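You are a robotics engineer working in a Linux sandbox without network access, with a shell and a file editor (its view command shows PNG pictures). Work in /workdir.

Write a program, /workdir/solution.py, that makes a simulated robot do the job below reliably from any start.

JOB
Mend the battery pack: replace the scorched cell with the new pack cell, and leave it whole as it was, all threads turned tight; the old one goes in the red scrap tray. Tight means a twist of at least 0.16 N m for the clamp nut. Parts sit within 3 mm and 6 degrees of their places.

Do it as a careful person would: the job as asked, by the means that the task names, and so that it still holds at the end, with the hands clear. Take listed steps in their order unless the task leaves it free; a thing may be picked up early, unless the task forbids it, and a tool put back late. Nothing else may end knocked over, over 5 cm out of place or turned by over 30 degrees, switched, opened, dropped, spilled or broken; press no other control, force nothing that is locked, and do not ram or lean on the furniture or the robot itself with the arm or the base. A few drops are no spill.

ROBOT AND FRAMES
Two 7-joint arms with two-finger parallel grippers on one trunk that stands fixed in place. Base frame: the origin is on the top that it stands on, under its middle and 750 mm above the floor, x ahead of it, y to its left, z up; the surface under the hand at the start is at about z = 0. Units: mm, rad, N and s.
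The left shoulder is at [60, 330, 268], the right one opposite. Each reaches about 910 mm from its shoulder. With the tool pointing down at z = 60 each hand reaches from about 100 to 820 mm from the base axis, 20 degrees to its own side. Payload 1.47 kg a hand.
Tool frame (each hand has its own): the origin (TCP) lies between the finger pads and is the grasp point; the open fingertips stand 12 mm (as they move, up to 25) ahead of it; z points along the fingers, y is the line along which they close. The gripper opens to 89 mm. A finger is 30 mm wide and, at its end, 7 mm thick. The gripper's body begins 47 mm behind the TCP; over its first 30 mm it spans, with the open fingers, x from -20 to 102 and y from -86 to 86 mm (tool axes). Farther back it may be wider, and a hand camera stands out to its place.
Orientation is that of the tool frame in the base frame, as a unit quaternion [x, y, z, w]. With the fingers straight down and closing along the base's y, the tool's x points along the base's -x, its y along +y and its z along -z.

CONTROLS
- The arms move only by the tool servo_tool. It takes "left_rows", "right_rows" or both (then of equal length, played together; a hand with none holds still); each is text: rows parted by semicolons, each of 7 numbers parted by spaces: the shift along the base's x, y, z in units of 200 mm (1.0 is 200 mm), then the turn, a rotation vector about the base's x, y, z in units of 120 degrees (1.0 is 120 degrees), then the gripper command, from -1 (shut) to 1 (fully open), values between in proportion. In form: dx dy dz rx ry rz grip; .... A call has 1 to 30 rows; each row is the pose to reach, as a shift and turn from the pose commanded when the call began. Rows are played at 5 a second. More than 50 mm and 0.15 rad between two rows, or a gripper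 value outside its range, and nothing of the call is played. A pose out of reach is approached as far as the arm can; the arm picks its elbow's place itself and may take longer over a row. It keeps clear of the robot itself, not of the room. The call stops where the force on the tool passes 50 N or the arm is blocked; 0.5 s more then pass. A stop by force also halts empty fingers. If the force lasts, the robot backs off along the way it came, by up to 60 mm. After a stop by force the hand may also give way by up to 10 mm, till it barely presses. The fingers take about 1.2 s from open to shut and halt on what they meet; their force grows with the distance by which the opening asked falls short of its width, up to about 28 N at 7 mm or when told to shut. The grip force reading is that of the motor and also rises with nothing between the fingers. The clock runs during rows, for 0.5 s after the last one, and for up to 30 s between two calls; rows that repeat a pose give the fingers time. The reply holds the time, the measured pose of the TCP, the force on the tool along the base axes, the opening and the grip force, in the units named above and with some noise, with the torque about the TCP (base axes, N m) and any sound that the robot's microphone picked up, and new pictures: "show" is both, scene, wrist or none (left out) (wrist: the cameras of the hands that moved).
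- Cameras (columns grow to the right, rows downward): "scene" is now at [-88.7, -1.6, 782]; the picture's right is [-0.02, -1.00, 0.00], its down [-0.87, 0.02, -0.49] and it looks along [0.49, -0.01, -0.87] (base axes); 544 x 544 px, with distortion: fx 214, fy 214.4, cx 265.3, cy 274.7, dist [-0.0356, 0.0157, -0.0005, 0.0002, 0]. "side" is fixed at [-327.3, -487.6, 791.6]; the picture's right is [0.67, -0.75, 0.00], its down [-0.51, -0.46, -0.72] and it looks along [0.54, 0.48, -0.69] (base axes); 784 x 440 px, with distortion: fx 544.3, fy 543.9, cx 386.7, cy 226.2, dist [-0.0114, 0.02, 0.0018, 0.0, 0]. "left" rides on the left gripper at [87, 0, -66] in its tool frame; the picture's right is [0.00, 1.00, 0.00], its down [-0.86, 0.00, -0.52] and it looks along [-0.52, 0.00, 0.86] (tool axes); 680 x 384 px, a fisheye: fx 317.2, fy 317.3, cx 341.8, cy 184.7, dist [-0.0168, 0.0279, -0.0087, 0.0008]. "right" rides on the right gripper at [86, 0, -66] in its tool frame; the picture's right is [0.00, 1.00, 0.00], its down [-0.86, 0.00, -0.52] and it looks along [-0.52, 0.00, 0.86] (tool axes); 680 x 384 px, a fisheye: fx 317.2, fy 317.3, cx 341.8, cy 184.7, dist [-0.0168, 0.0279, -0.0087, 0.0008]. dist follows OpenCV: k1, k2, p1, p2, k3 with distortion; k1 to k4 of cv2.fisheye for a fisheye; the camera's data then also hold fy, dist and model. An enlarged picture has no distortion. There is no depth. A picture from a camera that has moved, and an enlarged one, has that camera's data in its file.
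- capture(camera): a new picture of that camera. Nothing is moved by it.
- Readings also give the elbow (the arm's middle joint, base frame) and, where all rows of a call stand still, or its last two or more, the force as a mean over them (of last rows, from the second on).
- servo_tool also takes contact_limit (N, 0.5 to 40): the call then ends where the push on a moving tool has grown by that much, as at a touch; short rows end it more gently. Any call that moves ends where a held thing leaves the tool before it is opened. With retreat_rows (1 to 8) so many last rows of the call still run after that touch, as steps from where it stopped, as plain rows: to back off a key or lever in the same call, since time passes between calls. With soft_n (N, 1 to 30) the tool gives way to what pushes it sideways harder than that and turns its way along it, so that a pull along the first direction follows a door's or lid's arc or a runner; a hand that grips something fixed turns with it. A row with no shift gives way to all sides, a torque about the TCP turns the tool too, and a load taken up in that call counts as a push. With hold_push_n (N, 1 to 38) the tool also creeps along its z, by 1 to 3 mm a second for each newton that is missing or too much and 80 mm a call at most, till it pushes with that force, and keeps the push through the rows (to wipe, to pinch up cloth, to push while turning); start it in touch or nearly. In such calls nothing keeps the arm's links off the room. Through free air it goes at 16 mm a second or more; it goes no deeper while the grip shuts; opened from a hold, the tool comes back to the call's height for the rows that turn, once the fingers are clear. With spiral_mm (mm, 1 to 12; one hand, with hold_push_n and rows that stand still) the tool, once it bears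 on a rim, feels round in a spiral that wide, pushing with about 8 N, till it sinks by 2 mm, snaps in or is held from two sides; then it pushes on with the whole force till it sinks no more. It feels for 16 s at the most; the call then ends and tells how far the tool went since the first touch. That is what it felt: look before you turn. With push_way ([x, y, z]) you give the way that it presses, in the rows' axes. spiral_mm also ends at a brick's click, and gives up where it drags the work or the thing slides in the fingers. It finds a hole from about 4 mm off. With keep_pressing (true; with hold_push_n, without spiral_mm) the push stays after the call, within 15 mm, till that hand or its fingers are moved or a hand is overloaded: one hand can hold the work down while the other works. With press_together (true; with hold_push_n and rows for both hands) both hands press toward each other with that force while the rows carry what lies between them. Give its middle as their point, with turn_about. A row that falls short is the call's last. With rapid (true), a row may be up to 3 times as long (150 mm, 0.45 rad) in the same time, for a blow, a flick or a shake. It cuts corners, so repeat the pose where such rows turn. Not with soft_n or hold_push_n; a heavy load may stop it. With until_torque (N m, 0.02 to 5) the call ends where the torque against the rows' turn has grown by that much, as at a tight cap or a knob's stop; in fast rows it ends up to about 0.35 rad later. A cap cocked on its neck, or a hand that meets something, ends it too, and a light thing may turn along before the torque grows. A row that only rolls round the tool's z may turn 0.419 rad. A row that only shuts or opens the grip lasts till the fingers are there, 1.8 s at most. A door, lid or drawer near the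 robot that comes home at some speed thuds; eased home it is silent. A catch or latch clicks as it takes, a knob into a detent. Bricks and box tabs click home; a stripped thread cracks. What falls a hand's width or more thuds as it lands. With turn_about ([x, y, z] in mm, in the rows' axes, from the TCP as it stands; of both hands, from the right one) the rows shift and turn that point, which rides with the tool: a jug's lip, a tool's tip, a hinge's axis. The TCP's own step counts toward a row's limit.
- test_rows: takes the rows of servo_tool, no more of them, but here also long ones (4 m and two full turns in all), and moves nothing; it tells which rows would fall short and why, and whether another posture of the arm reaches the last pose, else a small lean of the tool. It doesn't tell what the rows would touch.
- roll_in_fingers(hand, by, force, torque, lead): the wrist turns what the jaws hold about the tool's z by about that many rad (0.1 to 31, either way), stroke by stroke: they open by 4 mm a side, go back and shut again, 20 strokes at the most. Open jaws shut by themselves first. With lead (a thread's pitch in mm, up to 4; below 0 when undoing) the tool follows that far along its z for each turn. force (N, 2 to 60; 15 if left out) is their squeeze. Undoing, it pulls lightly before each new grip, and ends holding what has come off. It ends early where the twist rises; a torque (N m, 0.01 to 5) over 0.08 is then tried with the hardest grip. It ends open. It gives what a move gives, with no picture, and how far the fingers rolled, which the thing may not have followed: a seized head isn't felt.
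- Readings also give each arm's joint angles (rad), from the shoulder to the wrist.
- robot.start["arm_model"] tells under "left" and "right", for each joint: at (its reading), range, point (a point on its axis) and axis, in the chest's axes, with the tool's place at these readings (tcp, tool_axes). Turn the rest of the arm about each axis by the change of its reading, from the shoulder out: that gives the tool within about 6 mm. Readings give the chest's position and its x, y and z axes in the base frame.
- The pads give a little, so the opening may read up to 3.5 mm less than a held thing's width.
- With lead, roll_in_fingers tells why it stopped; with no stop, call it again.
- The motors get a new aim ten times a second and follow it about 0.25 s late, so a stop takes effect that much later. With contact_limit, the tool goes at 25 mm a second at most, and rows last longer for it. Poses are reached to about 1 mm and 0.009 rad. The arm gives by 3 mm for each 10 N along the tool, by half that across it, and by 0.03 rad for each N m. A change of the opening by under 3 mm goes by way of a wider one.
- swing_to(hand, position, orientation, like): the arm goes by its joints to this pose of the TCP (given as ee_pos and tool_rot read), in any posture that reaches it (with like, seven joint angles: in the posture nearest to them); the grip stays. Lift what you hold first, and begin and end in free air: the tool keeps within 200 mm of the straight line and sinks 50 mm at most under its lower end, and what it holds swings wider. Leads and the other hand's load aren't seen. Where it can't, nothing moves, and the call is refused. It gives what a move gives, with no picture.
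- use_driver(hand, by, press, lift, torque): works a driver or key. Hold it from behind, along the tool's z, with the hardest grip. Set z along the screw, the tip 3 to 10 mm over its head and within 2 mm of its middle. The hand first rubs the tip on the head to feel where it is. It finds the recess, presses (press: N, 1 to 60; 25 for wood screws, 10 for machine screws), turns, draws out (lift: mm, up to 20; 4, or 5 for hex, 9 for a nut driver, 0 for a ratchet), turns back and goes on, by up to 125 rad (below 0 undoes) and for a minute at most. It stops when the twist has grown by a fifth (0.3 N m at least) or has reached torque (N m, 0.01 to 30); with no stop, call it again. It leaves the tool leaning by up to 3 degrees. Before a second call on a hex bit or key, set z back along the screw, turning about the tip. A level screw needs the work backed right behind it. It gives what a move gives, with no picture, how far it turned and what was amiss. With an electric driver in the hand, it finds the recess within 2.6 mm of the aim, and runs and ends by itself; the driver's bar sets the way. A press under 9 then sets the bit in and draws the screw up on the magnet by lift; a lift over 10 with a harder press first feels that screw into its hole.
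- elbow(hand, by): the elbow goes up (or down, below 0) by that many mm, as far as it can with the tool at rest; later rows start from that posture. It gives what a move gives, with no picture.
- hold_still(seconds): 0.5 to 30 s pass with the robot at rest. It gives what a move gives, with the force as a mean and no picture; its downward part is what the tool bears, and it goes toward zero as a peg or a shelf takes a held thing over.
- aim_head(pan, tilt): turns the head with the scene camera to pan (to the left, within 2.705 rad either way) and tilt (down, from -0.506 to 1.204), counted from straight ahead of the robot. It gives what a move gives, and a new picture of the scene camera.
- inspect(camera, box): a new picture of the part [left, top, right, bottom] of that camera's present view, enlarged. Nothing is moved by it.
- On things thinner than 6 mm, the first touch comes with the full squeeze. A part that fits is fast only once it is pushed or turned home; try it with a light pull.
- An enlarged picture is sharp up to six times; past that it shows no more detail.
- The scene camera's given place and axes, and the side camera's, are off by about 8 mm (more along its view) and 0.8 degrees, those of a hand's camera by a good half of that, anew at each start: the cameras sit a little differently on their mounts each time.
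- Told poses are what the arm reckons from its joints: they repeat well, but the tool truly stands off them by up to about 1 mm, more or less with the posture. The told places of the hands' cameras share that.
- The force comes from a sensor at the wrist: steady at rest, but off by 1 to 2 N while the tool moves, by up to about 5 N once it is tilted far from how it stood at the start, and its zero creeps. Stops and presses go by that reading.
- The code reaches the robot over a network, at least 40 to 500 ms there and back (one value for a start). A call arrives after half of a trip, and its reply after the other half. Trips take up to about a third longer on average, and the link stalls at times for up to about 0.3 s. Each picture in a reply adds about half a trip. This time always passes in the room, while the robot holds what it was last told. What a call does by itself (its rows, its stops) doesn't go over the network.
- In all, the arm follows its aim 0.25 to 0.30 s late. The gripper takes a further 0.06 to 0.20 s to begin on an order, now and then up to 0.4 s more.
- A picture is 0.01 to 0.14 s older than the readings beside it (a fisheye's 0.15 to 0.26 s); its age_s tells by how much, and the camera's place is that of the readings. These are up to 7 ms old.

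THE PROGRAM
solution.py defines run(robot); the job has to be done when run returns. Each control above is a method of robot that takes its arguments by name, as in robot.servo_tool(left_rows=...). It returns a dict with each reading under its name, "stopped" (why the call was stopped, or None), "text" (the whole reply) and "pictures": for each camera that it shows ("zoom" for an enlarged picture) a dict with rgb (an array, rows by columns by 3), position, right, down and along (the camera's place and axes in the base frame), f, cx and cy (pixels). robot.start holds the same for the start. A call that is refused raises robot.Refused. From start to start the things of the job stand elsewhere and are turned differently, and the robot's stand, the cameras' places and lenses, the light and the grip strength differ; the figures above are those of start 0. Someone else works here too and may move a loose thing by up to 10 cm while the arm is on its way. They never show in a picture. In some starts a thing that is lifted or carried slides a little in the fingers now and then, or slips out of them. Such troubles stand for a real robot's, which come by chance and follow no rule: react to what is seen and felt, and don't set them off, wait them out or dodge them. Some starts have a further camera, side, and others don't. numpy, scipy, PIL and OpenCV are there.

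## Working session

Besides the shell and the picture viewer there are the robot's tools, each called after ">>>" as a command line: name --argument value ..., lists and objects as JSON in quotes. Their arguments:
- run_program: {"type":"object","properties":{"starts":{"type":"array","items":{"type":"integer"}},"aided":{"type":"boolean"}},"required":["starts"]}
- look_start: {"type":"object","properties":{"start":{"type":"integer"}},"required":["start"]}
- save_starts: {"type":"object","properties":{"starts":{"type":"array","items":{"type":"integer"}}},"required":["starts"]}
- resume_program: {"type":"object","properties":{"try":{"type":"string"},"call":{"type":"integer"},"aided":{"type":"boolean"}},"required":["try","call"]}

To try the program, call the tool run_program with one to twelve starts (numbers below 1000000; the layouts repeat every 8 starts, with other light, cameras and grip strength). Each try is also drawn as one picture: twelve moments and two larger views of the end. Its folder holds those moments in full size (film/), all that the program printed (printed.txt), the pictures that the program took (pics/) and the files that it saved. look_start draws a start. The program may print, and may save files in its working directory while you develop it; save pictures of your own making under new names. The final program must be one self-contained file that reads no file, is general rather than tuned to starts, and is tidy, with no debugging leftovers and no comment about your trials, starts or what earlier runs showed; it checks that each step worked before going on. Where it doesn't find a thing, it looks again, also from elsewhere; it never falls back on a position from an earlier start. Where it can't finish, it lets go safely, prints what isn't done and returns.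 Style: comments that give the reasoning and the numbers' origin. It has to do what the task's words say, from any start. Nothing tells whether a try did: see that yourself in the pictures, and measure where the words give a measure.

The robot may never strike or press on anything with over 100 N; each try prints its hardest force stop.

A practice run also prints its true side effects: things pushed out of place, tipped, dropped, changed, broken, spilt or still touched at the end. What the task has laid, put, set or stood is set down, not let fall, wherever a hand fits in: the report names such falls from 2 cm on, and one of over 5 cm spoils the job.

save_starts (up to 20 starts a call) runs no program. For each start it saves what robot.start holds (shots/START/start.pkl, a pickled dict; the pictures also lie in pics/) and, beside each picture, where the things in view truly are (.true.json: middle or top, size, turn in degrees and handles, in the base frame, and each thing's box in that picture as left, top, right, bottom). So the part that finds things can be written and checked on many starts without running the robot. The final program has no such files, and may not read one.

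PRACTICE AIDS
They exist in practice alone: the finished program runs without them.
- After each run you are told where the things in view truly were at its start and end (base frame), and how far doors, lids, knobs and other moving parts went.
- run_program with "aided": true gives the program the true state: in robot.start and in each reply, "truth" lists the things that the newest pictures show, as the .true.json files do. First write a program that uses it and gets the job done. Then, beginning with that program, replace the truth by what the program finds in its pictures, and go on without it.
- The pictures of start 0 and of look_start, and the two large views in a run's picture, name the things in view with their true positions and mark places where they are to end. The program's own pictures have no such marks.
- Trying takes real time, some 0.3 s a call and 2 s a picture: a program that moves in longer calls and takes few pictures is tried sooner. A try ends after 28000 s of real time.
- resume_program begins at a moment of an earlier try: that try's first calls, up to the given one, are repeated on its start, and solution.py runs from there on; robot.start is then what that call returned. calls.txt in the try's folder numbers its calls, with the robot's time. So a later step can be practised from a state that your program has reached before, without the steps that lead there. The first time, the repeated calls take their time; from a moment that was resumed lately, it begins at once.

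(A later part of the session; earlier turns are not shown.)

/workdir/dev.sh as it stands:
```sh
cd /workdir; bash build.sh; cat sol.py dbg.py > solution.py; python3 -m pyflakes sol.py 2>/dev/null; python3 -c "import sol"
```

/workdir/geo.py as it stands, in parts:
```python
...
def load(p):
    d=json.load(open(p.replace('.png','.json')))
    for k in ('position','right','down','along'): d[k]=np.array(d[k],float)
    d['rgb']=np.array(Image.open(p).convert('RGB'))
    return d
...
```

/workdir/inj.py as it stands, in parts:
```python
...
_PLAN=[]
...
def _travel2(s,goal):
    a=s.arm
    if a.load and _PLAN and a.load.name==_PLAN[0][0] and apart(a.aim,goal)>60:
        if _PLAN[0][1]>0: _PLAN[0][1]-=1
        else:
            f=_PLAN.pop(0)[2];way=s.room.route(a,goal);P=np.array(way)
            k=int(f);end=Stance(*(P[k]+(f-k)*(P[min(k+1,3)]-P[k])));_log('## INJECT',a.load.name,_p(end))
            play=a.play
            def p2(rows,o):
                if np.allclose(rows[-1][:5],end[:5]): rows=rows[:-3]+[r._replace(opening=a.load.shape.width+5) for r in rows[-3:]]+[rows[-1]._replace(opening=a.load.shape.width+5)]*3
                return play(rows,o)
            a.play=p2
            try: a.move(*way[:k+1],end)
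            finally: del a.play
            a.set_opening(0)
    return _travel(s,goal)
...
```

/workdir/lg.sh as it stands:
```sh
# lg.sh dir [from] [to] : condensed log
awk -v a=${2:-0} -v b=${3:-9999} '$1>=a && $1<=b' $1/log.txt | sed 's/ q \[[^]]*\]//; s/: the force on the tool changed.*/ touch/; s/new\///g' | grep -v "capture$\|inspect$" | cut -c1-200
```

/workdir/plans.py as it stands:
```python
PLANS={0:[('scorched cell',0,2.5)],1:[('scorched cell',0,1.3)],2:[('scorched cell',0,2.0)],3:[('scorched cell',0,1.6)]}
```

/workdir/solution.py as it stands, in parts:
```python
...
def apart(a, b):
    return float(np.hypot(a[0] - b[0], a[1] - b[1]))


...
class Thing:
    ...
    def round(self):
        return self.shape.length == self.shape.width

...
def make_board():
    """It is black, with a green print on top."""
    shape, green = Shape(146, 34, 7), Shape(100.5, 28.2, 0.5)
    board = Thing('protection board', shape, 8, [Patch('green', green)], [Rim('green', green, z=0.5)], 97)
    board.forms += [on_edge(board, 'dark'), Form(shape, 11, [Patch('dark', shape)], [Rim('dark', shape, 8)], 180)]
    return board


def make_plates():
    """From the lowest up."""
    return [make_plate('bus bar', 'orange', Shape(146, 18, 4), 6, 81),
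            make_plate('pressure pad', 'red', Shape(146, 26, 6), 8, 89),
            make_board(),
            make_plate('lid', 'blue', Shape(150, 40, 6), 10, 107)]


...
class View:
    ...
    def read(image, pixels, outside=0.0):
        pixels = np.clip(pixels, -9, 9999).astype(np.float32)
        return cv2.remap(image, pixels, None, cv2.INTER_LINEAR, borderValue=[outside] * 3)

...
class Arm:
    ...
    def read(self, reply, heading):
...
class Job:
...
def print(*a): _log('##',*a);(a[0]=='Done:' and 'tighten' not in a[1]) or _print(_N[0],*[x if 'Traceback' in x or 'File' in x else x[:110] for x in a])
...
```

```bash
cd /workdir && cp src_bak46/d_room.py src/d_room.py && python3 - <<'E'
import numpy as np
rng=np.random.default_rng(5)
P={}
names=['lid','protection board','pressure pad','bus bar']
for l in range(8):
    P[l]=[(n,0,round(float(rng.uniform(0.0,2.2)),2)) for n in names+names[::-1]]
open('plans.py','w').write('PLANS='+repr(P)+'\n')
print(P)
s=open('inj.py').read()
s=s.replace("if a.load and _PLAN and a.load.name==_PLAN[0][0] and apart(a.aim,goal)>60:","if a.load and _PLAN and a.load.name==_PLAN[0][0] and apart(a.aim,goal)>60 and (len(_PLAN)>4)==s.old_cell.in_pack:")
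open('inj2.py','w').write(s)
E
bash dev.sh; cat inj2.py plans.py >> solution.py; cat >> solution.py <<'E'
_steps=Job.steps
Job.steps=lambda s:_steps(s)[:-3]
E
```

```text
{0: [('lid', 0, 1.77), ('protection board', 0, 1.78), ('pressure pad', 0, 1.13), ('bus bar', 0, 0.63), ('bus bar', 0, 0.12), ('pressure pad', 0, 0.84), ('protection board', 0, 0.9), ('lid', 0, 0.1)], 1: [('lid', 0, 0.11), ('protection board', 0, 2.2), ('pressure pad', 0, 1.44), ('bus bar', 0, 0.52), ('bus bar', 0, 0.96), ('pressure pad', 0, 2.14), ('protection board', 0, 1.97), ('lid', 0, 1.86)], 2: [('lid', 0, 0.86), ('protection board', 0, 1.08), ('pressure pad', 0, 1.49), ('bus bar', 0, 0.13), ('bus bar', 0, 1.22), ('pressure pad', 0, 0.6), ('protection board', 0, 1.94), ('lid', 0, 0.14)], 3: [('lid', 0, 1.49), ('protection board', 0, 1.91), ('pressure pad', 0, 0.5), ('bus bar', 0, 1.97), ('bus bar', 0, 1.92), ('pressure pad', 0, 0.04), ('protection board', 0, 1.56), ('lid', 0, 0.0)], 4: [('lid', 0, 1.11), ('protection board', 0, 0.96), ('pressure pad', 0, 0.45), ('bus bar', 0, 0.71), ('bus bar', 0, 1.77), ('pressure pad', 0, 0.7), ('protection board', 0, 0.33), ('lid', 0, 1.54)], 5: [('lid', 0, 0.99), ('protection board', 0, 1.76), ('pressure pad', 0, 0.52), ('bus bar', 0, 0.7), ('bus bar', 0, 1.76), ('pressure pad', 0, 1.12), ('protection board', 0, 1.11), ('lid', 0, 0.52)], 6: [('lid', 0, 0.03), ('protection board', 0, 2.05), ('pressure pad', 0, 0.19), ('bus bar', 0, 1.86), ('bus bar', 0, 0.81), ('pressure pad', 0, 2.09), ('protection board', 0, 0.88), ('lid', 0, 2.06)], 7: [('lid', 0, 1.22), ('protection board', 0, 0.53), ('pressure pad', 0, 1.63), ('bus bar', 0, 1.48), ('bus bar', 0, 1.51), ('pressure pad', 0, 1.02), ('protection board', 0, 0.49), ('lid', 0, 1.41)]}
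```

>>> run_program --starts '[70,71,72,73,74,75,76,77]' --aided true

```text
start 70: the program ran to its end; ended at 662 s after 402 calls; force stops 0; side effects: none; picture: runs/047_start70/film.png
truly, at the start (base frame, mm): battery pack base middle [131.0, 42.0, 59.0], turned -96.0 degrees; pack cell middle [135.0, 80.0, 42.0], turned -96.0 degrees; pack cell middle [132.0, 55.0, 42.0], turned -96.0 degrees; pack cell middle [224.0, 338.0, 37.0], turned -88.0 degrees; pack cell middle [127.0, 3.0, 42.0], turned -96.0 degrees; cell spacer middle [131.0, 42.0, 60.0], turned -96.0 degrees; copper bus bar middle [131.0, 42.0, 78.0], turned -96.0 degrees; pressure pad middle [131.0, 42.0, 85.0], turned -96.0 degrees; protection board middle [131.0, 42.0, 94.0], turned -96.0 degrees; pack lid middle [131.0, 42.0, 102.0], turned -96.0 degrees; clamp nut middle [137.0, 105.0, 114.0], turned -96.0 degrees; clamp nut middle [124.0, -22.0, 114.0], turned -96.0 degrees; scorched cell middle [129.0, 29.0, 42.0], turned -96.0 degrees; red scrap tray top [200.0, -299.0, 4.0], turned -116.0 degrees; dust blower middle [328.0, 335.0, 56.0], turned -85.0 degrees; leaflet middle [318.0, 15.0, 133.0], turned -90.0 degrees
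truly, at the end (base frame, mm): battery pack base middle [130.0, 41.0, 59.0], turned -96.0 degrees; pack cell middle [134.0, 80.0, 43.0], turned -95.0 degrees; pack cell middle [131.0, 54.0, 43.0], turned -95.0 degrees; pack cell middle [224.0, 338.0, 37.0], turned -88.0 degrees; pack cell middle [126.0, 3.0, 43.0], turned -95.0 degrees; cell spacer middle [130.0, 41.0, 60.0], turned -95.0 degrees; copper bus bar middle [280.0, -205.0, 3.0], turned 0.0 degrees; pressure pad middle [359.0, -330.0, 4.0], turned -90.0 degrees; protection board middle [444.0, -533.0, 6.0], turned 90.0 degrees; pack lid middle [509.0, -532.0, 5.0], turned 89.0 degrees; clamp nut middle [239.0, -498.0, 8.0], turned 76.0 degrees; clamp nut middle [301.0, -474.0, 8.0], turned 75.0 degrees; scorched cell middle [129.0, 28.0, 43.0], turned -95.0 degrees; red scrap tray top [198.0, -304.0, 4.0], turned -114.0 degrees; dust blower middle [328.0, 335.0, 56.0], turned -85.0 degrees; leaflet middle [547.0, 445.0, 133.0], turned -90.0 degrees
135 Trying again: the lid slipped out of the fingers
179 Trying again: the protection board slipped out of the fingers
226 Trying again: the pressure pad slipped out of the fingers
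282 Trying again: the bus bar slipped out of the fingers
344 Trying again: there is no way for the right hand
395 Trying again: there is no way for the right hand
397 Trying again: there is no way for the right hand
399 Trying again: there is no way for the right hand
399 Giving up: it did not work in 5 attempts
399 Not done: taking off the bus bar; finding the scorched cell; putting the scorched cell in the red tray; fitting the new

start 71: the program ran to its end; ended at 419 s after 206 calls; force stops 0; side effects: none; picture: runs/047_start71/film.png
truly, at the start (base frame, mm): battery pack base middle [125.0, 14.0, 59.0], turned -82.0 degrees; pack cell middle [120.0, 53.0, 42.0], turned -82.0 degrees; pack cell middle [123.0, 27.0, 42.0], turned -82.0 degrees; pack cell middle [170.0, 324.0, 37.0], turned -109.0 degrees; pack cell middle [130.0, -25.0, 42.0], turned -82.0 degrees; cell spacer middle [125.0, 14.0, 60.0], turned -82.0 degrees; copper bus bar middle [125.0, 14.0, 78.0], turned -82.0 degrees; pressure pad middle [125.0, 14.0, 85.0], turned -82.0 degrees; protection board middle [125.0, 14.0, 94.0], turned -82.0 degrees; pack lid middle [125.0, 14.0, 102.0], turned -82.0 degrees; clamp nut middle [117.0, 77.0, 114.0], turned -82.0 degrees; clamp nut middle [133.0, -50.0, 114.0], turned -82.0 degrees; scorched cell middle [127.0, 1.0, 42.0], turned -82.0 degrees; red scrap tray top [223.0, -371.0, 4.0], turned -105.0 degrees; leaflet middle [318.0, 15.0, 133.0], turned -90.0 degrees; folded t-shirt middle [540.0, 98.0, 31.0], turned 1.0 degrees
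truly, at the end (base frame, mm): battery pack base middle [125.0, 14.0, 59.0], turned -82.0 degrees; pack cell middle [119.0, 52.0, 43.0], turned -82.0 degrees; pack cell middle [123.0, 27.0, 43.0], turned -82.0 degrees; pack cell middle [170.0, 324.0, 37.0], turned -109.0 degrees; pack cell middle [130.0, -25.0, 43.0], turned -82.0 degrees; cell spacer middle [125.0, 14.0, 60.0], turned -82.0 degrees; pressure pad middle [125.0, 14.0, 85.0], turned -82.0 degrees; protection board middle [125.0, 14.0, 95.0], turned -82.0 degrees; pack lid middle [197.0, -231.0, 5.0], turned 133.0 degrees; clamp nut middle [240.0, -499.0, 8.0], turned 91.0 degrees; clamp nut middle [300.0, -472.0, 8.0], turned 93.0 degrees; scorched cell middle [127.0, 1.0, 43.0], turned -82.0 degrees; red scrap tray top [223.0, -371.0, 4.0], turned -105.0 degrees; dust blower middle [328.0, 335.0, 56.0], turned -85.0 degrees; leaflet middle [547.0, 445.0, 133.0], turned -90.0 degrees; scrap tray middle [223.0, -371.0, 13.0], turned -105.0 degrees
138 Trying again: the lid slipped out of the fingers
158 Trying again: the lid has been moved
169 Trying again: the lid has been moved
180 Trying again: the lid has been moved
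199 Giving up: there is no free place for the lid
199 Not done: taking off the lid; taking off the protection board; taking off the pressure pad; taking off the bus bar; find

start 72: the program ran to its end; ended at 456 s after 200 calls; force stops 0; side effects: none; picture: runs/047_start72/film.png
truly, at the start (base frame, mm): battery pack base middle [125.0, 43.0, 59.0], turned -83.0 degrees; pack cell middle [121.0, 81.0, 42.0], turned -83.0 degrees; pack cell middle [124.0, 56.0, 42.0], turned -83.0 degrees; pack cell middle [221.0, 313.0, 37.0], turned -66.0 degrees; pack cell middle [130.0, 4.0, 42.0], turned -83.0 degrees; cell spacer middle [125.0, 43.0, 60.0], turned -83.0 degrees; copper bus bar middle [125.0, 43.0, 78.0], turned -83.0 degrees; pressure pad middle [125.0, 43.0, 85.0], turned -83.0 degrees; protection board middle [125.0, 43.0, 94.0], turned -83.0 degrees; pack lid middle [125.0, 43.0, 102.0], turned -83.0 degrees; clamp nut middle [118.0, 106.0, 114.0], turned -83.0 degrees; clamp nut middle [133.0, -21.0, 114.0], turned -83.0 degrees; scorched cell middle [127.0, 30.0, 42.0], turned -83.0 degrees; red scrap tray top [200.0, -357.0, 4.0], turned -75.0 degrees; dust blower middle [328.0, 335.0, 56.0], turned -85.0 degrees; leaflet middle [319.0, 2.0, 133.0], turned -90.0 degrees
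truly, at the end (base frame, mm): battery pack base middle [125.0, 41.0, 59.0], turned -83.0 degrees; pack cell middle [121.0, 80.0, 43.0], turned -83.0 degrees; pack cell middle [124.0, 54.0, 43.0], turned -83.0 degrees; pack cell middle [221.0, 313.0, 37.0], turned -66.0 degrees; pack cell middle [130.0, 3.0, 43.0], turned -83.0 degrees; cell spacer middle [125.0, 41.0, 60.0], turned -83.0 degrees; copper bus bar middle [125.0, 41.0, 78.0], turned -83.0 degrees; pressure pad middle [125.0, 41.0, 85.0], turned -83.0 degrees; protection board middle [125.0, 41.0, 95.0], turned -83.0 degrees; pack lid middle [431.0, -430.0, 14.0], turned 111.0 degrees; clamp nut middle [239.0, -498.0, 8.0], turned 90.0 degrees; clamp nut middle [302.0, -474.0, 8.0], turned 92.0 degrees; scorched cell middle [127.0, 28.0, 43.0], turned -83.0 degrees; red scrap tray top [200.0, -357.0, 4.0], turned -75.0 degrees; dust blower middle [328.0, 335.0, 56.0], turned -85.0 degrees; leaflet middle [547.0, 445.0, 133.0], turned -90.0 degrees
136 Trying again: the lid slipped out of the fingers
157 Trying again: the fingers met something on their way down
170 Trying again: the fingers met something on their way down
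183 Trying again: the fingers met something on their way down
197 Trying again: the fingers met something on their way down
197 Giving up: it did not work in 5 attempts
197 Not done: taking off the lid; taking off the protection board; taking off the pressure pad; taking off the bus bar; find

start 73: the program ran to its end; ended at 483 s after 193 calls; force stops 0; side effects: none; picture: runs/047_start73/film.png
truly, at the start (base frame, mm): battery pack base middle [131.0, 45.0, 59.0], turned -83.0 degrees; pack cell middle [126.0, 83.0, 42.0], turned -83.0 degrees; pack cell middle [129.0, 58.0, 42.0], turned -83.0 degrees; pack cell middle [170.0, 326.0, 37.0], turned -86.0 degrees; pack cell middle [136.0, 6.0, 42.0], turned -83.0 degrees; cell spacer middle [131.0, 45.0, 60.0], turned -83.0 degrees; copper bus bar middle [131.0, 45.0, 78.0], turned -83.0 degrees; pressure pad middle [131.0, 45.0, 85.0], turned -83.0 degrees; protection board middle [131.0, 45.0, 94.0], turned -83.0 degrees; pack lid middle [131.0, 45.0, 102.0], turned -83.0 degrees; clamp nut middle [123.0, 108.0, 114.0], turned -83.0 degrees; clamp nut middle [139.0, -19.0, 114.0], turned -83.0 degrees; scorched cell middle [132.0, 32.0, 42.0], turned -83.0 degrees; red scrap tray top [189.0, -347.0, 4.0], turned -124.0 degrees; leaflet middle [318.0, 15.0, 133.0], turned -90.0 degrees; dust blower middle [328.0, 335.0, 56.0], turned -85.0 degrees
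truly, at the end (base frame, mm): battery pack base middle [131.0, 44.0, 59.0], turned -83.0 degrees; pack cell middle [127.0, 83.0, 43.0], turned -83.0 degrees; pack cell middle [130.0, 57.0, 43.0], turned -83.0 degrees; pack cell middle [170.0, 326.0, 37.0], turned -86.0 degrees; pack cell middle [136.0, 6.0, 43.0], turned -83.0 degrees; cell spacer middle [132.0, 44.0, 60.0], turned -83.0 degrees; copper bus bar middle [131.0, 45.0, 78.0], turned -83.0 degrees; pressure pad middle [131.0, 45.0, 85.0], turned -83.0 degrees; protection board middle [432.0, -546.0, 6.0], turned 90.0 degrees; pack lid middle [504.0, -534.0, 5.0], turned 90.0 degrees; clamp nut middle [242.0, -499.0, 8.0], turned 89.0 degrees; clamp nut middle [299.0, -473.0, 8.0], turned 88.0 degrees; scorched cell middle [133.0, 31.0, 43.0], turned -83.0 degrees; red scrap tray top [189.0, -347.0, 4.0], turned -124.0 degrees; dust blower middle [328.0, 335.0, 56.0], turned -85.0 degrees; leaflet middle [547.0, 445.0, 133.0], turned -90.0 degrees
134 Trying again: the lid slipped out of the fingers
175 Giving up: the rows must be a list of 1 to 30 entries
175 Not done: taking off the protection board; taking off the pressure pad; taking off the bus bar; finding the scorched cel

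start 74: the program ran to its end; ended at 903 s after 488 calls; force stops 0; side effects: none; picture: runs/047_start74/film.png
truly, at the start (base frame, mm): battery pack base middle [139.0, 31.0, 59.0], turned -95.0 degrees; pack cell middle [142.0, 70.0, 42.0], turned -95.0 degrees; pack cell middle [140.0, 44.0, 42.0], turned -95.0 degrees; pack cell middle [200.0, 304.0, 37.0], turned -57.0 degrees; pack cell middle [135.0, -8.0, 42.0], turned -95.0 degrees; cell spacer middle [139.0, 31.0, 60.0], turned -95.0 degrees; copper bus bar middle [139.0, 31.0, 78.0], turned -95.0 degrees; pressure pad middle [139.0, 31.0, 85.0], turned -95.0 degrees; protection board middle [139.0, 31.0, 94.0], turned -95.0 degrees; pack lid middle [139.0, 31.0, 102.0], turned -95.0 degrees; clamp nut middle [145.0, 95.0, 114.0], turned -95.0 degrees; clamp nut middle [133.0, -33.0, 114.0], turned -95.0 degrees; scorched cell middle [137.0, 18.0, 42.0], turned -95.0 degrees; red scrap tray top [210.0, -330.0, 4.0], turned -106.0 degrees; dust blower middle [328.0, 335.0, 56.0], turned -85.0 degrees; leaflet middle [318.0, 15.0, 133.0], turned -90.0 degrees
truly, at the end (base frame, mm): battery pack base middle [138.0, 30.0, 59.0], turned -95.0 degrees; pack cell middle [142.0, 69.0, 43.0], turned -95.0 degrees; pack cell middle [139.0, 43.0, 43.0], turned -95.0 degrees; pack cell middle [137.0, 17.0, 43.0], turned -136.0 degrees; pack cell middle [135.0, -9.0, 43.0], turned -95.0 degrees; cell spacer middle [138.0, 29.0, 60.0], turned -95.0 degrees; copper bus bar middle [230.0, -250.0, 23.0], turned -144.0 degrees; pressure pad middle [311.0, -333.0, 4.0], turned 90.0 degrees; protection board middle [372.0, -330.0, 6.0], turned -90.0 degrees; pack lid middle [444.0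, -533.0, 5.0], turned 90.0 degrees; clamp nut middle [383.0, -440.0, 8.0], turned 76.0 degrees; clamp nut middle [504.0, -475.0, 8.0], turned -105.0 degrees; scorched cell middle [210.0, -330.0, 37.0], turned -179.0 degrees; red scrap tray top [210.0, -330.0, 4.0], turned -106.0 degrees; dust blower middle [328.0, 335.0, 56.0], turned -85.0 degrees; leaflet middle [547.0, 445.0, 133.0], turned -90.0 degrees
137 Trying again: the lid slipped out of the fingers
186 Trying again: the protection board slipped out of the fingers
233 Trying again: the pressure pad slipped out of the fingers
281 Trying again: the bus bar slipped out of the fingers
404 Trying again: the bus bar slipped out of the fingers
441 Trying again: no hand gets at the bus bar
456 Trying again: no hand gets at the bus bar
471 Trying again: no hand gets at the bus bar
485 Trying again: no hand gets at the bus bar
485 Giving up: it did not work in 5 attempts
485 Not done: fitting the bus bar; fitting the pressure pad; fitting the protection board; fitting the lid

start 75: the program ran to its end; ended at 816 s after 473 calls; force stops 0; side effects: none; picture: runs/047_start75/film.png
truly, at the start (base frame, mm): battery pack base middle [108.0, -10.0, 59.0], turned -89.0 degrees; pack cell middle [107.0, 29.0, 42.0], turned -89.0 degrees; pack cell middle [108.0, 3.0, 42.0], turned -89.0 degrees; pack cell middle [201.0, 337.0, 37.0], turned -112.0 degrees; pack cell middle [109.0, -49.0, 42.0], turned -89.0 degrees; cell spacer middle [108.0, -10.0, 60.0], turned -89.0 degrees; copper bus bar middle [108.0, -10.0, 78.0], turned -89.0 degrees; pressure pad middle [108.0, -10.0, 85.0], turned -89.0 degrees; protection board middle [108.0, -10.0, 94.0], turned -89.0 degrees; pack lid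 middle [108.0, -10.0, 102.0], turned -89.0 degrees; clamp nut middle [106.0, 54.0, 114.0], turned -89.0 degrees; clamp nut middle [110.0, -74.0, 114.0], turned -89.0 degrees; scorched cell middle [108.0, -23.0, 42.0], turned -89.0 degrees; red scrap tray top [204.0, -347.0, 4.0], turned -64.0 degrees; leaflet middle [301.0, -9.0, 133.0], turned -89.0 degrees; dust blower middle [328.0, 335.0, 56.0], turned -85.0 degrees
truly, at the end (base frame, mm): battery pack base middle [108.0, -10.0, 59.0], turned -88.0 degrees; pack cell middle [107.0, 29.0, 43.0], turned -88.0 degrees; pack cell middle [108.0, 3.0, 43.0], turned -88.0 degrees; pack cell middle [109.0, -23.0, 43.0], turned -167.0 degrees; pack cell middle [109.0, -49.0, 43.0], turned -88.0 degrees; cell spacer middle [108.0, -10.0, 60.0], turned -88.0 degrees; copper bus bar middle [312.0, -331.0, 3.0], turned 90.0 degrees; pressure pad middle [300.0, -449.0, 13.0], turned 180.0 degrees; protection board middle [372.0, -331.0, 6.0], turned 90.0 degrees; pack lid middle [444.0, -556.0, 5.0], turned 90.0 degrees; clamp nut middle [228.0, -510.0, 8.0], turned 84.0 degrees; clamp nut middle [517.0, -487.0, 8.0], turned -101.0 degrees; scorched cell middle [206.0, -347.0, 37.0], turned 173.0 degrees; red scrap tray top [204.0, -347.0, 4.0], turned -64.0 degrees; dust blower middle [328.0, 335.0, 56.0], turned -85.0 degrees; leaflet middle [547.0, 445.0, 133.0], turned -90.0 degrees
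137 Trying again: the lid slipped out of the fingers
186 Trying again: the protection board slipped out of the fingers
253 Trying again: the pressure pad slipped out of the fingers
334 Trying again: the bus bar slipped out of the fingers
456 Giving up: the rows must be a list of 1 to 30 entries
456 Not done: fitting the bus bar; fitting the pressure pad; fitting the protection board; fitting the lid

start 76: the program ran to its end; ended at 427 s after 169 calls; force stops 0; side effects: none; picture: runs/047_start76/film.png
truly, at the start (base frame, mm): battery pack base middle [136.0, 47.0, 59.0], turned -99.0 degrees; pack cell middle [142.0, 86.0, 42.0], turned -99.0 degrees; pack cell middle [138.0, 60.0, 42.0], turned -99.0 degrees; pack cell middle [219.0, 300.0, 37.0], turned -82.0 degrees; pack cell middle [130.0, 9.0, 42.0], turned -99.0 degrees; cell spacer middle [136.0, 47.0, 60.0], turned -99.0 degrees; copper bus bar middle [136.0, 47.0, 78.0], turned -99.0 degrees; pressure pad middle [136.0, 47.0, 85.0], turned -99.0 degrees; protection board middle [136.0, 47.0, 94.0], turned -99.0 degrees; pack lid middle [136.0, 47.0, 102.0], turned -99.0 degrees; clamp nut middle [146.0, 110.0, 114.0], turned -99.0 degrees; clamp nut middle [126.0, -16.0, 114.0], turned -99.0 degrees; scorched cell middle [134.0, 34.0, 42.0], turned -99.0 degrees; red scrap tray top [183.0, -311.0, 4.0], turned -97.0 degrees; leaflet middle [318.0, 15.0, 133.0], turned -90.0 degrees; dust blower middle [328.0, 335.0, 56.0], turned -85.0 degrees
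truly, at the end (base frame, mm): battery pack base middle [136.0, 47.0, 59.0], turned -99.0 degrees; pack cell middle [142.0, 85.0, 43.0], turned -99.0 degrees; pack cell middle [138.0, 60.0, 43.0], turned -99.0 degrees; pack cell middle [219.0, 300.0, 37.0], turned -82.0 degrees; pack cell middle [130.0, 9.0, 43.0], turned -99.0 degrees; cell spacer middle [136.0, 47.0, 60.0], turned -99.0 degrees; copper bus bar middle [136.0, 47.0, 78.0], turned -99.0 degrees; pressure pad middle [136.0, 47.0, 85.0], turned -99.0 degrees; protection board middle [136.0, 47.0, 95.0], turned -99.0 degrees; pack lid middle [203.0, -218.0, 5.0], turned 168.0 degrees; clamp nut middle [240.0, -499.0, 8.0], turned 73.0 degrees; clamp nut middle [300.0, -473.0, 8.0], turned 78.0 degrees; scorched cell middle [134.0, 34.0, 43.0], turned -99.0 degrees; red scrap tray top [183.0, -311.0, 4.0], turned -97.0 degrees; dust blower middle [328.0, 335.0, 56.0], turned -85.0 degrees; leaflet middle [547.0, 445.0, 133.0], turned -90.0 degrees
136 Trying again: the lid slipped out of the fingers
148 Trying again: no hand gets at the lid
154 Trying again: no hand gets at the lid
160 Trying again: no hand gets at the lid
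166 Trying again: no hand gets at the lid
166 Giving up: it did not work in 5 attempts
166 Not done: taking off the lid; taking off the protection board; taking off the pressure pad; taking off the bus bar; find

start 77: the program ran to its end; ended at 1104 s after 748 calls; force stops 0; side effects: none; picture: runs/047_start77/film.png
truly, at the start (base frame, mm): battery pack base middle [143.0, 35.0, 59.0], turned -93.0 degrees; pack cell middle [145.0, 74.0, 42.0], turned -93.0 degrees; pack cell middle [144.0, 48.0, 42.0], turned -93.0 degrees; pack cell middle [225.0, 306.0, 37.0], turned -77.0 degrees; pack cell middle [141.0, -4.0, 42.0], turned -93.0 degrees; cell spacer middle [143.0, 35.0, 60.0], turned -93.0 degrees; copper bus bar middle [143.0, 35.0, 78.0], turned -93.0 degrees; pressure pad middle [143.0, 35.0, 85.0], turned -93.0 degrees; protection board middle [143.0, 35.0, 94.0], turned -93.0 degrees; pack lid middle [143.0, 35.0, 102.0], turned -93.0 degrees; clamp nut middle [146.0, 99.0, 114.0], turned -93.0 degrees; clamp nut middle [140.0, -29.0, 114.0], turned -93.0 degrees; scorched cell middle [143.0, 22.0, 42.0], turned -93.0 degrees; red scrap tray top [225.0, -331.0, 4.0], turned -59.0 degrees; dust blower middle [328.0, 335.0, 56.0], turned -85.0 degrees; leaflet middle [318.0, 15.0, 133.0], turned -90.0 degrees
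truly, at the end (base frame, mm): battery pack base middle [142.0, 37.0, 59.0], turned -92.0 degrees; pack cell middle [143.0, 76.0, 43.0], turned -92.0 degrees; pack cell middle [142.0, 50.0, 43.0], turned -92.0 degrees; pack cell middle [141.0, 23.0, 43.0], turned -16.0 degrees; pack cell middle [140.0, -2.0, 43.0], turned -92.0 degrees; cell spacer middle [142.0, 37.0, 60.0], turned -92.0 degrees; pressure pad middle [142.0, 36.0, 85.0], turned -92.0 degrees; protection board middle [142.0, 37.0, 95.0], turned -92.0 degrees; pack lid middle [142.0, 37.0, 102.0], turned -92.0 degrees; clamp nut middle [227.0, -511.0, 8.0], turned 78.0 degrees; clamp nut middle [304.0, -278.0, 8.0], turned 5.0 degrees; scorched cell middle [225.0, -331.0, 37.0], turned -179.0 degrees; red scrap tray top [224.0, -332.0, 4.0], turned -58.0 degrees; dust blower middle [328.0, 335.0, 56.0], turned -85.0 degrees; leaflet middle [547.0, 445.0, 133.0], turned -90.0 degrees; scrap tray middle [224.0, -332.0, 13.0], turned -58.0 degrees
135 Trying again: the lid slipped out of the fingers
184 Trying again: the protection board slipped out of the fingers
232 Trying again: the pressure pad slipped out of the fingers
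279 Trying again: the bus bar slipped out of the fingers
420 Trying again: the bus bar slipped out of the fingers
471 Trying again: the pressure pad slipped out of the fingers
511 Trying again: the fingers did not close on the pressure pad
533 Trying again: the fingers met something on their way down
549 Trying again: the fingers met something on their way down
622 Trying again: the protection board slipped out of the fingers
699 Trying again: the lid slipped out of the fingers
```

```bash
cd /workdir && f(){ bash lg.sh runs/047_start$1 $2 $3 | grep -v "PRIOR\|back_off" | sed 's/_travel2\///; s/take_off\///; s/install\/fetch\///; s/ tq .* w / w /; s/ f \[[^]]*\]//' | cut -c1-150; echo; }; f 71 138 158; f 71 181 200; f 72 136 157; f 76 136 148
```

```text
138 t329 park/set_down/set_opening r [ 262.2 -273.4 158.8] w 0.0 g 21.5  
138 t329 ## Trying again: the lid slipped out of the fingers
141 t334 look_for/locate/lookouts/travel r [ 261.5 -272.6 232.5] w 56.2 g 0.0  
144 t334 SIGHT lid [ 196.3 -230.5 10. 312.8 -0. ] 0.86 0.93 0.01 0.01 0.01 ERR [-0.7 1.5 0. ] -0.2 tilt 0
146 t334 SIGHT lid 0 0.22 0.50 0.00 0.15 0.09 0
146 t334 ROUTE [ 261. -273. 233. -17. 0.] [ 229. -252. 200. -32. 0.] [ 196. -230. 168. -47. 0.]
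147 t338 look_for/locate/travel r [ 196.5 -230.4 167.7] w 56.2 g 0.2  
149 t338 SIGHT lid [ 196. -230. 10. 312.9 -0. ] 1.00 1.00 1.00 1.00 ERR [-1. 2. 0.] -0.1 tilt 0
150 t340 pick_up/locate/lookouts/travel r [ 195.6 -229.2 167.9] w 56.2 g 0.0  
152 t340 SIGHT lid [ 196.1 -230.2 10. 312.9 -0. ] 0.99 0.99 1.00 0.99 ERR [-0.9 1.8 0. ] -0.1 tilt 0
154 t340 pick_up/plan_grip/leads_to/reaches test_rows every row is in reach
155 t343 pick_up/travel r [ 214.7 -250.1 65.1] w 53.6 g 0.0  
158 t343 SIGHT lid 0 0.46 0.51 0.35 0.43 0.37 0
158 t343 ## Trying again: the lid has been moved

183 t369 pick_up/locate/lookouts/travel r [ 199.6 -234.8 167.1] w 56.2 g 0.0  
185 t369 SIGHT lid [ 196. -230. 10. 312.9 -0. ] 0.99 0.99 0.99 0.99 ERR [-1. 2. 0.] -0.1 tilt 0
187 t369 pick_up/plan_grip/leads_to/reaches test_rows every row is in reach
188 t373 pick_up/travel r [ 214.9 -249.8 65.2] w 54.0 g 0.0  
191 t373 SIGHT lid [ 199. -232.6 10. 312.8 -0. ] 0.50 0.55 0.40 0.48 0.41 ERR [ 2. -0.6 0. ] -0.2 tilt 0
192 t375 pick_up/take/reach_down/travel r [ 217.6 -252. 55.6] w 54.0 g 0.2  
193 t376 pick_up/take/reach_down/settle r [ 217.6 -252. 55.7] w 54.0 g 0.0  
194 t378 pick_up/take/reach_down/settle r [ 217.7 -253.1 54.7] w 54.0 g 0.1  
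195 t380 pick_up/take/reach_down/feel r [ 218. -253. 30.] w 54.0 g 0.0  
196 t382 pick_up/take/grasp/set_opening r [ 218. -253. 30.] w 40.0 g 27.1  
197 t384 pick_up/take/lift_load/lift_out r [ 218. -253. 31.8] w 40.0 g 27.0  
198 t385 pick_up/take/lift_load/lift_out r [ 217.8 -253. 35.1] w 40.0 g 27.3  
199 t387 pick_up/take/lift_load/lift_out r [ 217.9 -252.9 64.7] w 40.0 g 26.8  
199 t387 ## Giving up: there is no free place for the lid
199 t387 ## Not done: taking off the lid; taking off the protection board; taking off the pressure pad; taking off the bus bar; finding the scorched c

136 t370 park/set_down/set_opening r [ 440.1 -493. 171. ] w 0.0 g 22.6  
136 t370 ## Trying again: the lid slipped out of the fingers
139 t375 look_for/locate/lookouts/travel r [ 440.5 -491.1 245.7] w 56.1 g 0.0  
142 t375 SIGHT lid [ 429.6 -431.2 18.6 291. 0.7] 0.19 0.90 0.58 0.90 0.64 ERR [ -1.4 -1.2 -10.4] -0.0 tilt 30
142 t375 ROUTE [ 440. -492. 245. -69. 0.] [ 435. -462. 177. -69. 0.] [ 430. -431. 153. -69. 0.]
143 t380 look_for/locate/travel r [ 429.9 -430.5 108.5] w 56.1 g 0.0  
145 t380 SIGHT lid [ 429.1 -430.5 18. 290.8 0.3] 0.66 0.89 0.62 0.89 0.69 ERR [ -1.9 -0.5 -11. ] -0.2 tilt 30
146 t384 pick_up/locate/lookouts/travel r [ 429.7 -429.3 107.3] w 56.1 g 0.1  
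148 t384 SIGHT lid [ 429.1 -430.6 18.1 290.9 0.2] 0.63 0.90 0.89 0.90 0.61 ERR [ -1.9 -0.6 -10.9] -0.1 tilt 30
150 t384 pick_up/plan_grip/leads_to/reaches test_rows every row is in reach
151 t388 pick_up/travel r [ 429.4 -430. 69.2] w 53.9 g 0.1  
153 t388 SIGHT lid [ 428.9 -430.5 18.4 290.9 0. ] 0.62 0.89 0.55 0.89 0.64 ERR [ -2.1 -0.5 -10.6] -0.1 tilt 30
154 t391 pick_up/take/reach_down/travel r [ 429.2 -429.7 59.7] w 53.9 g 0.0  
155 t392 pick_up/take/reach_down/settle r [ 429.3 -429.7 59.7] w 53.9 g 0.1  
156 t394 pick_up/take/reach_down/settle r [ 429.3 -430.7 59.5] w 53.9 g 0.1  
157 t396 pick_up/take/reach_down/feel r [ 429.1 -431. 44. ] w 53.9 g 0.0 stopped in row 8 (right hand) touch
157 t396 ## Trying again: the fingers met something on their way down

136 t381 park/set_down/set_opening r [ 233.2 -275.3 170. ] w 0.0 g 20.2  
136 t381 ## Trying again: the lid slipped out of the fingers
139 t386 look_for/locate/lookouts/travel r [ 232.7 -275.3 243.6] w 55.7 g 0.0  
141 t386 SIGHT lid [ 202.3 -216.7 10. 347.9 -0. ] 0.74 0.84 0.45 0.80 0.64 ERR [-0.7 1.3 0. ] -0.1 tilt 180
141 t386 ROUTE [ 233. -275. 244. -14. 0.] [ 248. -246. 201. -13. 0.] [ 202. -217. 159. -12. 0.]
142 t390 look_for/locate/travel r [ 201.9 -216.4 158.1] w 55.7 g 0.0  
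144 t390 SIGHT lid [ 202.6 -217.9 10. 347.7 -0. ] 0.93 0.92 0.94 0.94 ERR [-0.4 0.1 0. ] -0.3 tilt 180
145 t394 pick_up/locate/lookouts/travel r [ 202.9 -217.6 157.8] w 55.7 g 0.1  
147 t394 SIGHT lid [ 202.5 -217.7 10. 347.7 -0. ] 0.92 0.91 0.90 0.92 ERR [-0.5 0.3 0. ] -0.3 tilt 180
148 t394 ## Trying again: no hand gets at the lid
```

```bash
cd /workdir && f(){ bash lg.sh runs/047_start$1 $2 $3 | grep -v "PRIOR\|back_off\|ROUTE" | sed 's/_travel2\///; s/take_off\///; s/install\/fetch\///; s/ tq .* w / w /; s/ f \[[^]]*\]//' | cut -c1-150; echo; }; f 70 282 300; f 74 404 441; f 77 471 570 | grep -v "turn_over"
```

```text
282 t550 park/set_down/set_opening r [ 279.8 -320.3 152.7] w 0.0 g 22.6  
282 t550 ## Trying again: the bus bar slipped out of the fingers
285 t555 look_for/locate/lookouts/travel r [ 280.7 -320.3 222.5] w 38.1 g 0.0  
287 t555 SIGHT bus bar 0 0.00 0.00 0.00 0.00 0.00 0.00 0.00 0.00 0
288 t555 SIGHT bus bar 0 0.00 0.00 0.00 0.00 0.00 0.00 0.00 0.00 0
289 t558 look_for/locate/lookouts/travel r [ 280.2 -320.1 382.7] w 38.1 g 0.0  
292 t558 SIGHT bus bar 0 0.09 0.15 0.00 0.00 0.00 0
294 t558 SIGHT bus bar 0 0.07 0.21 0.00 0.00 0.00 0
295 t563 look_for/locate/lookouts/travel r [ 229.9 -329.4 329.4] w 38.1 g 0.0  
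298 t563 SIGHT bus bar 0 0.07 0.10 0.00 0.00 0.00 0
300 t563 SIGHT bus bar 0 0.20 0.23 0.00 0.00 0.00 0

404 t831 install/insert/bring_over/set_opening r [ 210.7 -208.7 167.1] w 0.0 g 19.4  
404 t831 ## Trying again: the bus bar slipped out of the fingers
407 t836 look_for/locate/lookouts/travel r [ 210.7 -208.9 236.4] w 37.9 g 0.0  
410 t836 SIGHT bus bar [ 230.4 -253.5 15.5 37.2 10.5] 0.40 0.49 0.00 0.00 0.00 ERR [ 0.4 -3.5 -31.5] 1.2 tilt 19
413 t836 SIGHT bus bar [ 222.2 -260. 42.5 35.8 15.6] 0.29 0.55 0.40 0.39 0.40 ERR [ -7.8 -10. -4.5] -0.2 tilt 19
414 t842 look_for/locate/travel r [ 222.6 -260.3 162.2] w 26.0 g 0.0  
418 t842 SIGHT bus bar [ 228.3 -251.5 29.9 36.6 0. ] 0.23 0.41 0.36 0.36 0.33 ERR [ -1.7 -1.5 -17.1] 0.6 tilt 19
421 t842 SIGHT bus bar 0 0.17 0.35 0.27 0.35 0.26 0
422 t849 look_for/locate/travel r [ 229. -251.1 181.5] w 37.9 g 0.0  
426 t849 SIGHT bus bar [ 228.9 -250. 23.9 36.2 5.9] 0.27 0.48 0.41 0.44 0.45 ERR [ -1.1 -0. -23.1] 0.2 tilt 19
429 t849 SIGHT bus bar 0 0.17 0.38 0.38 0.33 0.29 0
430 t855 pick_up/locate/lookouts/travel r [ 229. -250. 183.2] w 37.9 g 0.1  
433 t855 SIGHT bus bar [ 228.9 -250.6 22.4 36.3 5.9] 0.31 0.48 0.28 0.32 0.47 ERR [ -1.1 -0.6 -24.6] 0.3 tilt 19
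436 t855 SIGHT bus bar 0 0.17 0.46 0.37 0.29 0.13 0
437 t855 pick_up/plan_grip/leads_to/reaches test_rows left hand would fall short: row 3, 4, 5 (row 3: the arm would meet the other arm; short by 69.0 
438 t855 pick_up/plan_grip/leads_to/reaches test_rows left hand would fall short: row 3, 4, 5 (row 3: the arm would meet the other arm; short by 93.0 
439 t855 pick_up/plan_grip/leads_to/reaches test_rows left hand would fall short: row 3, 4, 5 (row 3: the arm would meet the other arm; short by 93.0 
440 t855 pick_up/plan_grip/leads_to/reaches test_rows left hand would fall short: row 3, 4, 5 (row 3: the arm would meet the other arm; short by 85.0 
441 t855 pick_up/plan_grip/leads_to/reaches test_rows left hand would fall short: row 3, 4, 5 (row 3: the arm would meet the other arm; short by 113.0
441 t855 ## Trying again: no hand gets at the bus bar

471 t770 install/insert/bring_over/set_opening r [ 231.7 -231.9 162.8] w 0.0 g 22.7  
471 t770 ## Trying again: the pressure pad slipped out of the fingers
474 t774 look_for/locate/lookouts/travel r [ 231.6 -232.1 234.4] w 46.5 g 0.1  
478 t774 SIGHT pressure pad [ 267.5 -301.9 8. 81.1 0. ] 0.43 0.43 0.07 0.02 0.01 ERR [ 5.5 -4.9 -44. ] 5.1 tilt 21
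482 t774 SIGHT pressure pad 0 0.00 0.45 0.26 0.19 0.35 0
483 t778 look_for/locate/travel r [ 267.4 -301.4 132. ] w 46.5 g 0.1  
487 t778 SIGHT pressure pad [ 262.7 -297. 30.1 77.1 11.9] 0.40 0.51 0.48 0.51 0.51 ERR [ 0.7 -0. -21.9] 1.1 tilt 21
491 t778 SIGHT pressure pad 0 0.15 0.29 0.13 0.23 0.23 0
492 t782 pick_up/locate/lookouts/travel r [ 262.9 -296.6 136.3] w 46.5 g 0.0  
496 t782 SIGHT pressure pad [ 262.4 -296.7 32.8 77. 11.9] 0.39 0.57 0.33 0.53 0.56 ERR [ 0.4 0.3 -19.2] 1.0 tilt 21
500 t782 SIGHT pressure pad 0 0.13 0.33 0.12 0.24 0.19 0
501 t782 pick_up/plan_grip/leads_to/reaches test_rows every row is in reach
502 t791 pick_up/travel r [ 261.9 -296.1 88.5] w 40.5 g 0.2  
503 t792 pick_up/travel r [ 261.9 -296.3 88.6] w 40.5 g 0.1  
507 t792 SIGHT pressure pad [ 263.2 -296.8 29.5 77. 15.4] 0.26 0.59 0.50 0.50 0.57 ERR [ 1.2 0.2 -22.5] 1.0 tilt 21
508 t794 pick_up/take/reach_down/travel r [ 263.1 -296.7 75.4] w 40.5 g 0.0  
509 t796 pick_up/take/reach_down/settle r [ 263.2 -296.7 75.4] w 40.5 g 0.0  
510 t798 pick_up/take/reach_down/feel r [ 263.7 -295.9 52.3] w 40.5 g 0.0 stopped in row 9 (right hand) touch
511 t800 pick_up/take/grasp/set_opening r [ 265. -295.2 55.1] w 8.7 g 27.9  
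511 t800 ## Trying again: the fingers did not close on the pressure pad
514 t810 pick_up/locate/lookouts/travel r [ 262.6 -297.5 137.6] w 45.9 g 0.0  
518 t810 SIGHT pressure pad [ 274.2 -297.6 29. 79.7 11.5] 0.47 0.69 0.14 0.14 0.19 ERR [ 1.2 0.4 -18. ] 0.7 tilt 19
519 t813 pick_up/locate/travel r [ 274.2 -298.3 149.8] w 45.9 g 0.0  
524 t813 SIGHT pressure pad [ 274.3 -298. 29.4 79.7 11.5] 0.47 0.69 0.67 0.64 0.58 ERR [ 1.3 -0. -17.6] 0.7 tilt 19
525 t813 pick_up/plan_grip/leads_to/reaches test_rows every row is in reach
526 t816 pick_up/travel r [ 267.7 -331.9 92.3] w 39.9 g 0.0  
529 t816 SIGHT pressure pad [ 273.7 -299.6 28.4 79.7 11.5] 0.16 0.47 0.34 0.43 0.44 ERR [ 0.7 -1.6 -18.6] 0.7 tilt 19
530 t818 pick_up/take/reach_down/travel r [ 268. -333.2 83.5] w 39.9 g 0.0  
531 t819 pick_up/take/reach_down/settle r [ 267.9 -333.2 83.5] w 39.9 g 0.3  
532 t821 pick_up/take/reach_down/settle r [ 268.7 -332.6 83.3] w 39.9 g 0.2  
533 t822 pick_up/take/reach_down/feel r [ 268.2 -332.8 82.9] w 39.9 g 0.1 stopped in row 3 (right hand) touch
533 t822 ## Trying again: the fingers met something on their way down
536 t827 pick_up/locate/lookouts/travel r [ 272.4 -300. 149.6] w 45.9 g 0.3  
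540 t827 SIGHT pressure pad [ 274.3 -297.7 28.8 79.7 11.5] 0.46 0.69 0.66 0.57 0.67 ERR [ 1.3 0.3 -18.2] 0.7 tilt 19
541 t827 pick_up/plan_grip/leads_to/reaches test_rows every row is in reach
542 t830 pick_up/travel r [ 266.6 -331.3 92.9] w 39.9 g 0.1  
545 t830 SIGHT pressure pad [ 273.8 -299.3 28.3 79.6 11.5] 0.14 0.47 0.47 0.46 0.43 ERR [ 0.8 -1.3 -18.7] 0.6 tilt 19
546 t832 pick_up/take/reach_down/travel r [ 267.4 -332.4 83.7] w 39.9 g 0.7  
547 t833 pick_up/take/reach_down/settle r [ 267.4 -332.5 83.7] w 39.9 g 0.8  
548 t834 pick_up/take/reach_down/settle r [ 267.4 -332.5 83.7] w 39.9 g 0.0  
549 t835 pick_up/take/reach_down/feel r [ 266.8 -332.8 83.9] w 39.9 g 0.0 stopped in row 2 (right hand) touch
549 t835 ## Trying again: the fingers met something on their way down
552 t840 pick_up/locate/lookouts/travel r [ 273.4 -299.3 149.3] w 45.9 g 0.1  
556 t840 SIGHT pressure pad [ 274.5 -297.8 29.1 79.7 11.5] 0.46 0.69 0.68 0.64 0.68 ERR [ 0.5 0.2 -17.9] 0.7 tilt 19
557 t840 pick_up/plan_grip/leads_to/reaches test_rows every row is in reach
558 t843 pick_up/travel r [ 268.3 -331.7 93. ] w 39.9 g 0.1  
561 t843 SIGHT pressure pad [ 274. -299.4 28.3 79.7 11.5] 0.13 0.46 0.28 0.44 0.43 ERR [ 0. -1.4 -18.7] 0.7 tilt 19
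562 t846 pick_up/take/reach_down/travel r [ 267.4 -333.1 82.2] w 39.9 g 0.1  
563 t847 pick_up/take/reach_down/settle r [ 267.5 -333. 82.3] w 39.9 g 0.0  
564 t848 pick_up/take/reach_down/settle r [ 268.8 -332.2 82.4] w 39.9 g 0.0  
565 t850 pick_up/take/reach_down/feel r [ 268.5 -332.6 57. ] w 39.9 g 0.0  
566 t852 pick_up/take/grasp/set_opening r [ 268.5 -332.6 57.1] w 26.4 g 26.9  
567 t853 pick_up/take/lift_load/lift_out r [ 268.4 -333. 59. ] w 26.4 g 28.0  
568 t854 pick_up/take/lift_load/lift_out r [ 268.3 -332.7 61.9] w 26.4 g 28.1  
569 t856 pick_up/take/lift_load/lift_out r [ 268.8 -332.7 92. ] w 26.4 g 27.2  
570 t856 park/parking_place/<genexpr>/leads_to/reaches test_rows every row is in reach
```

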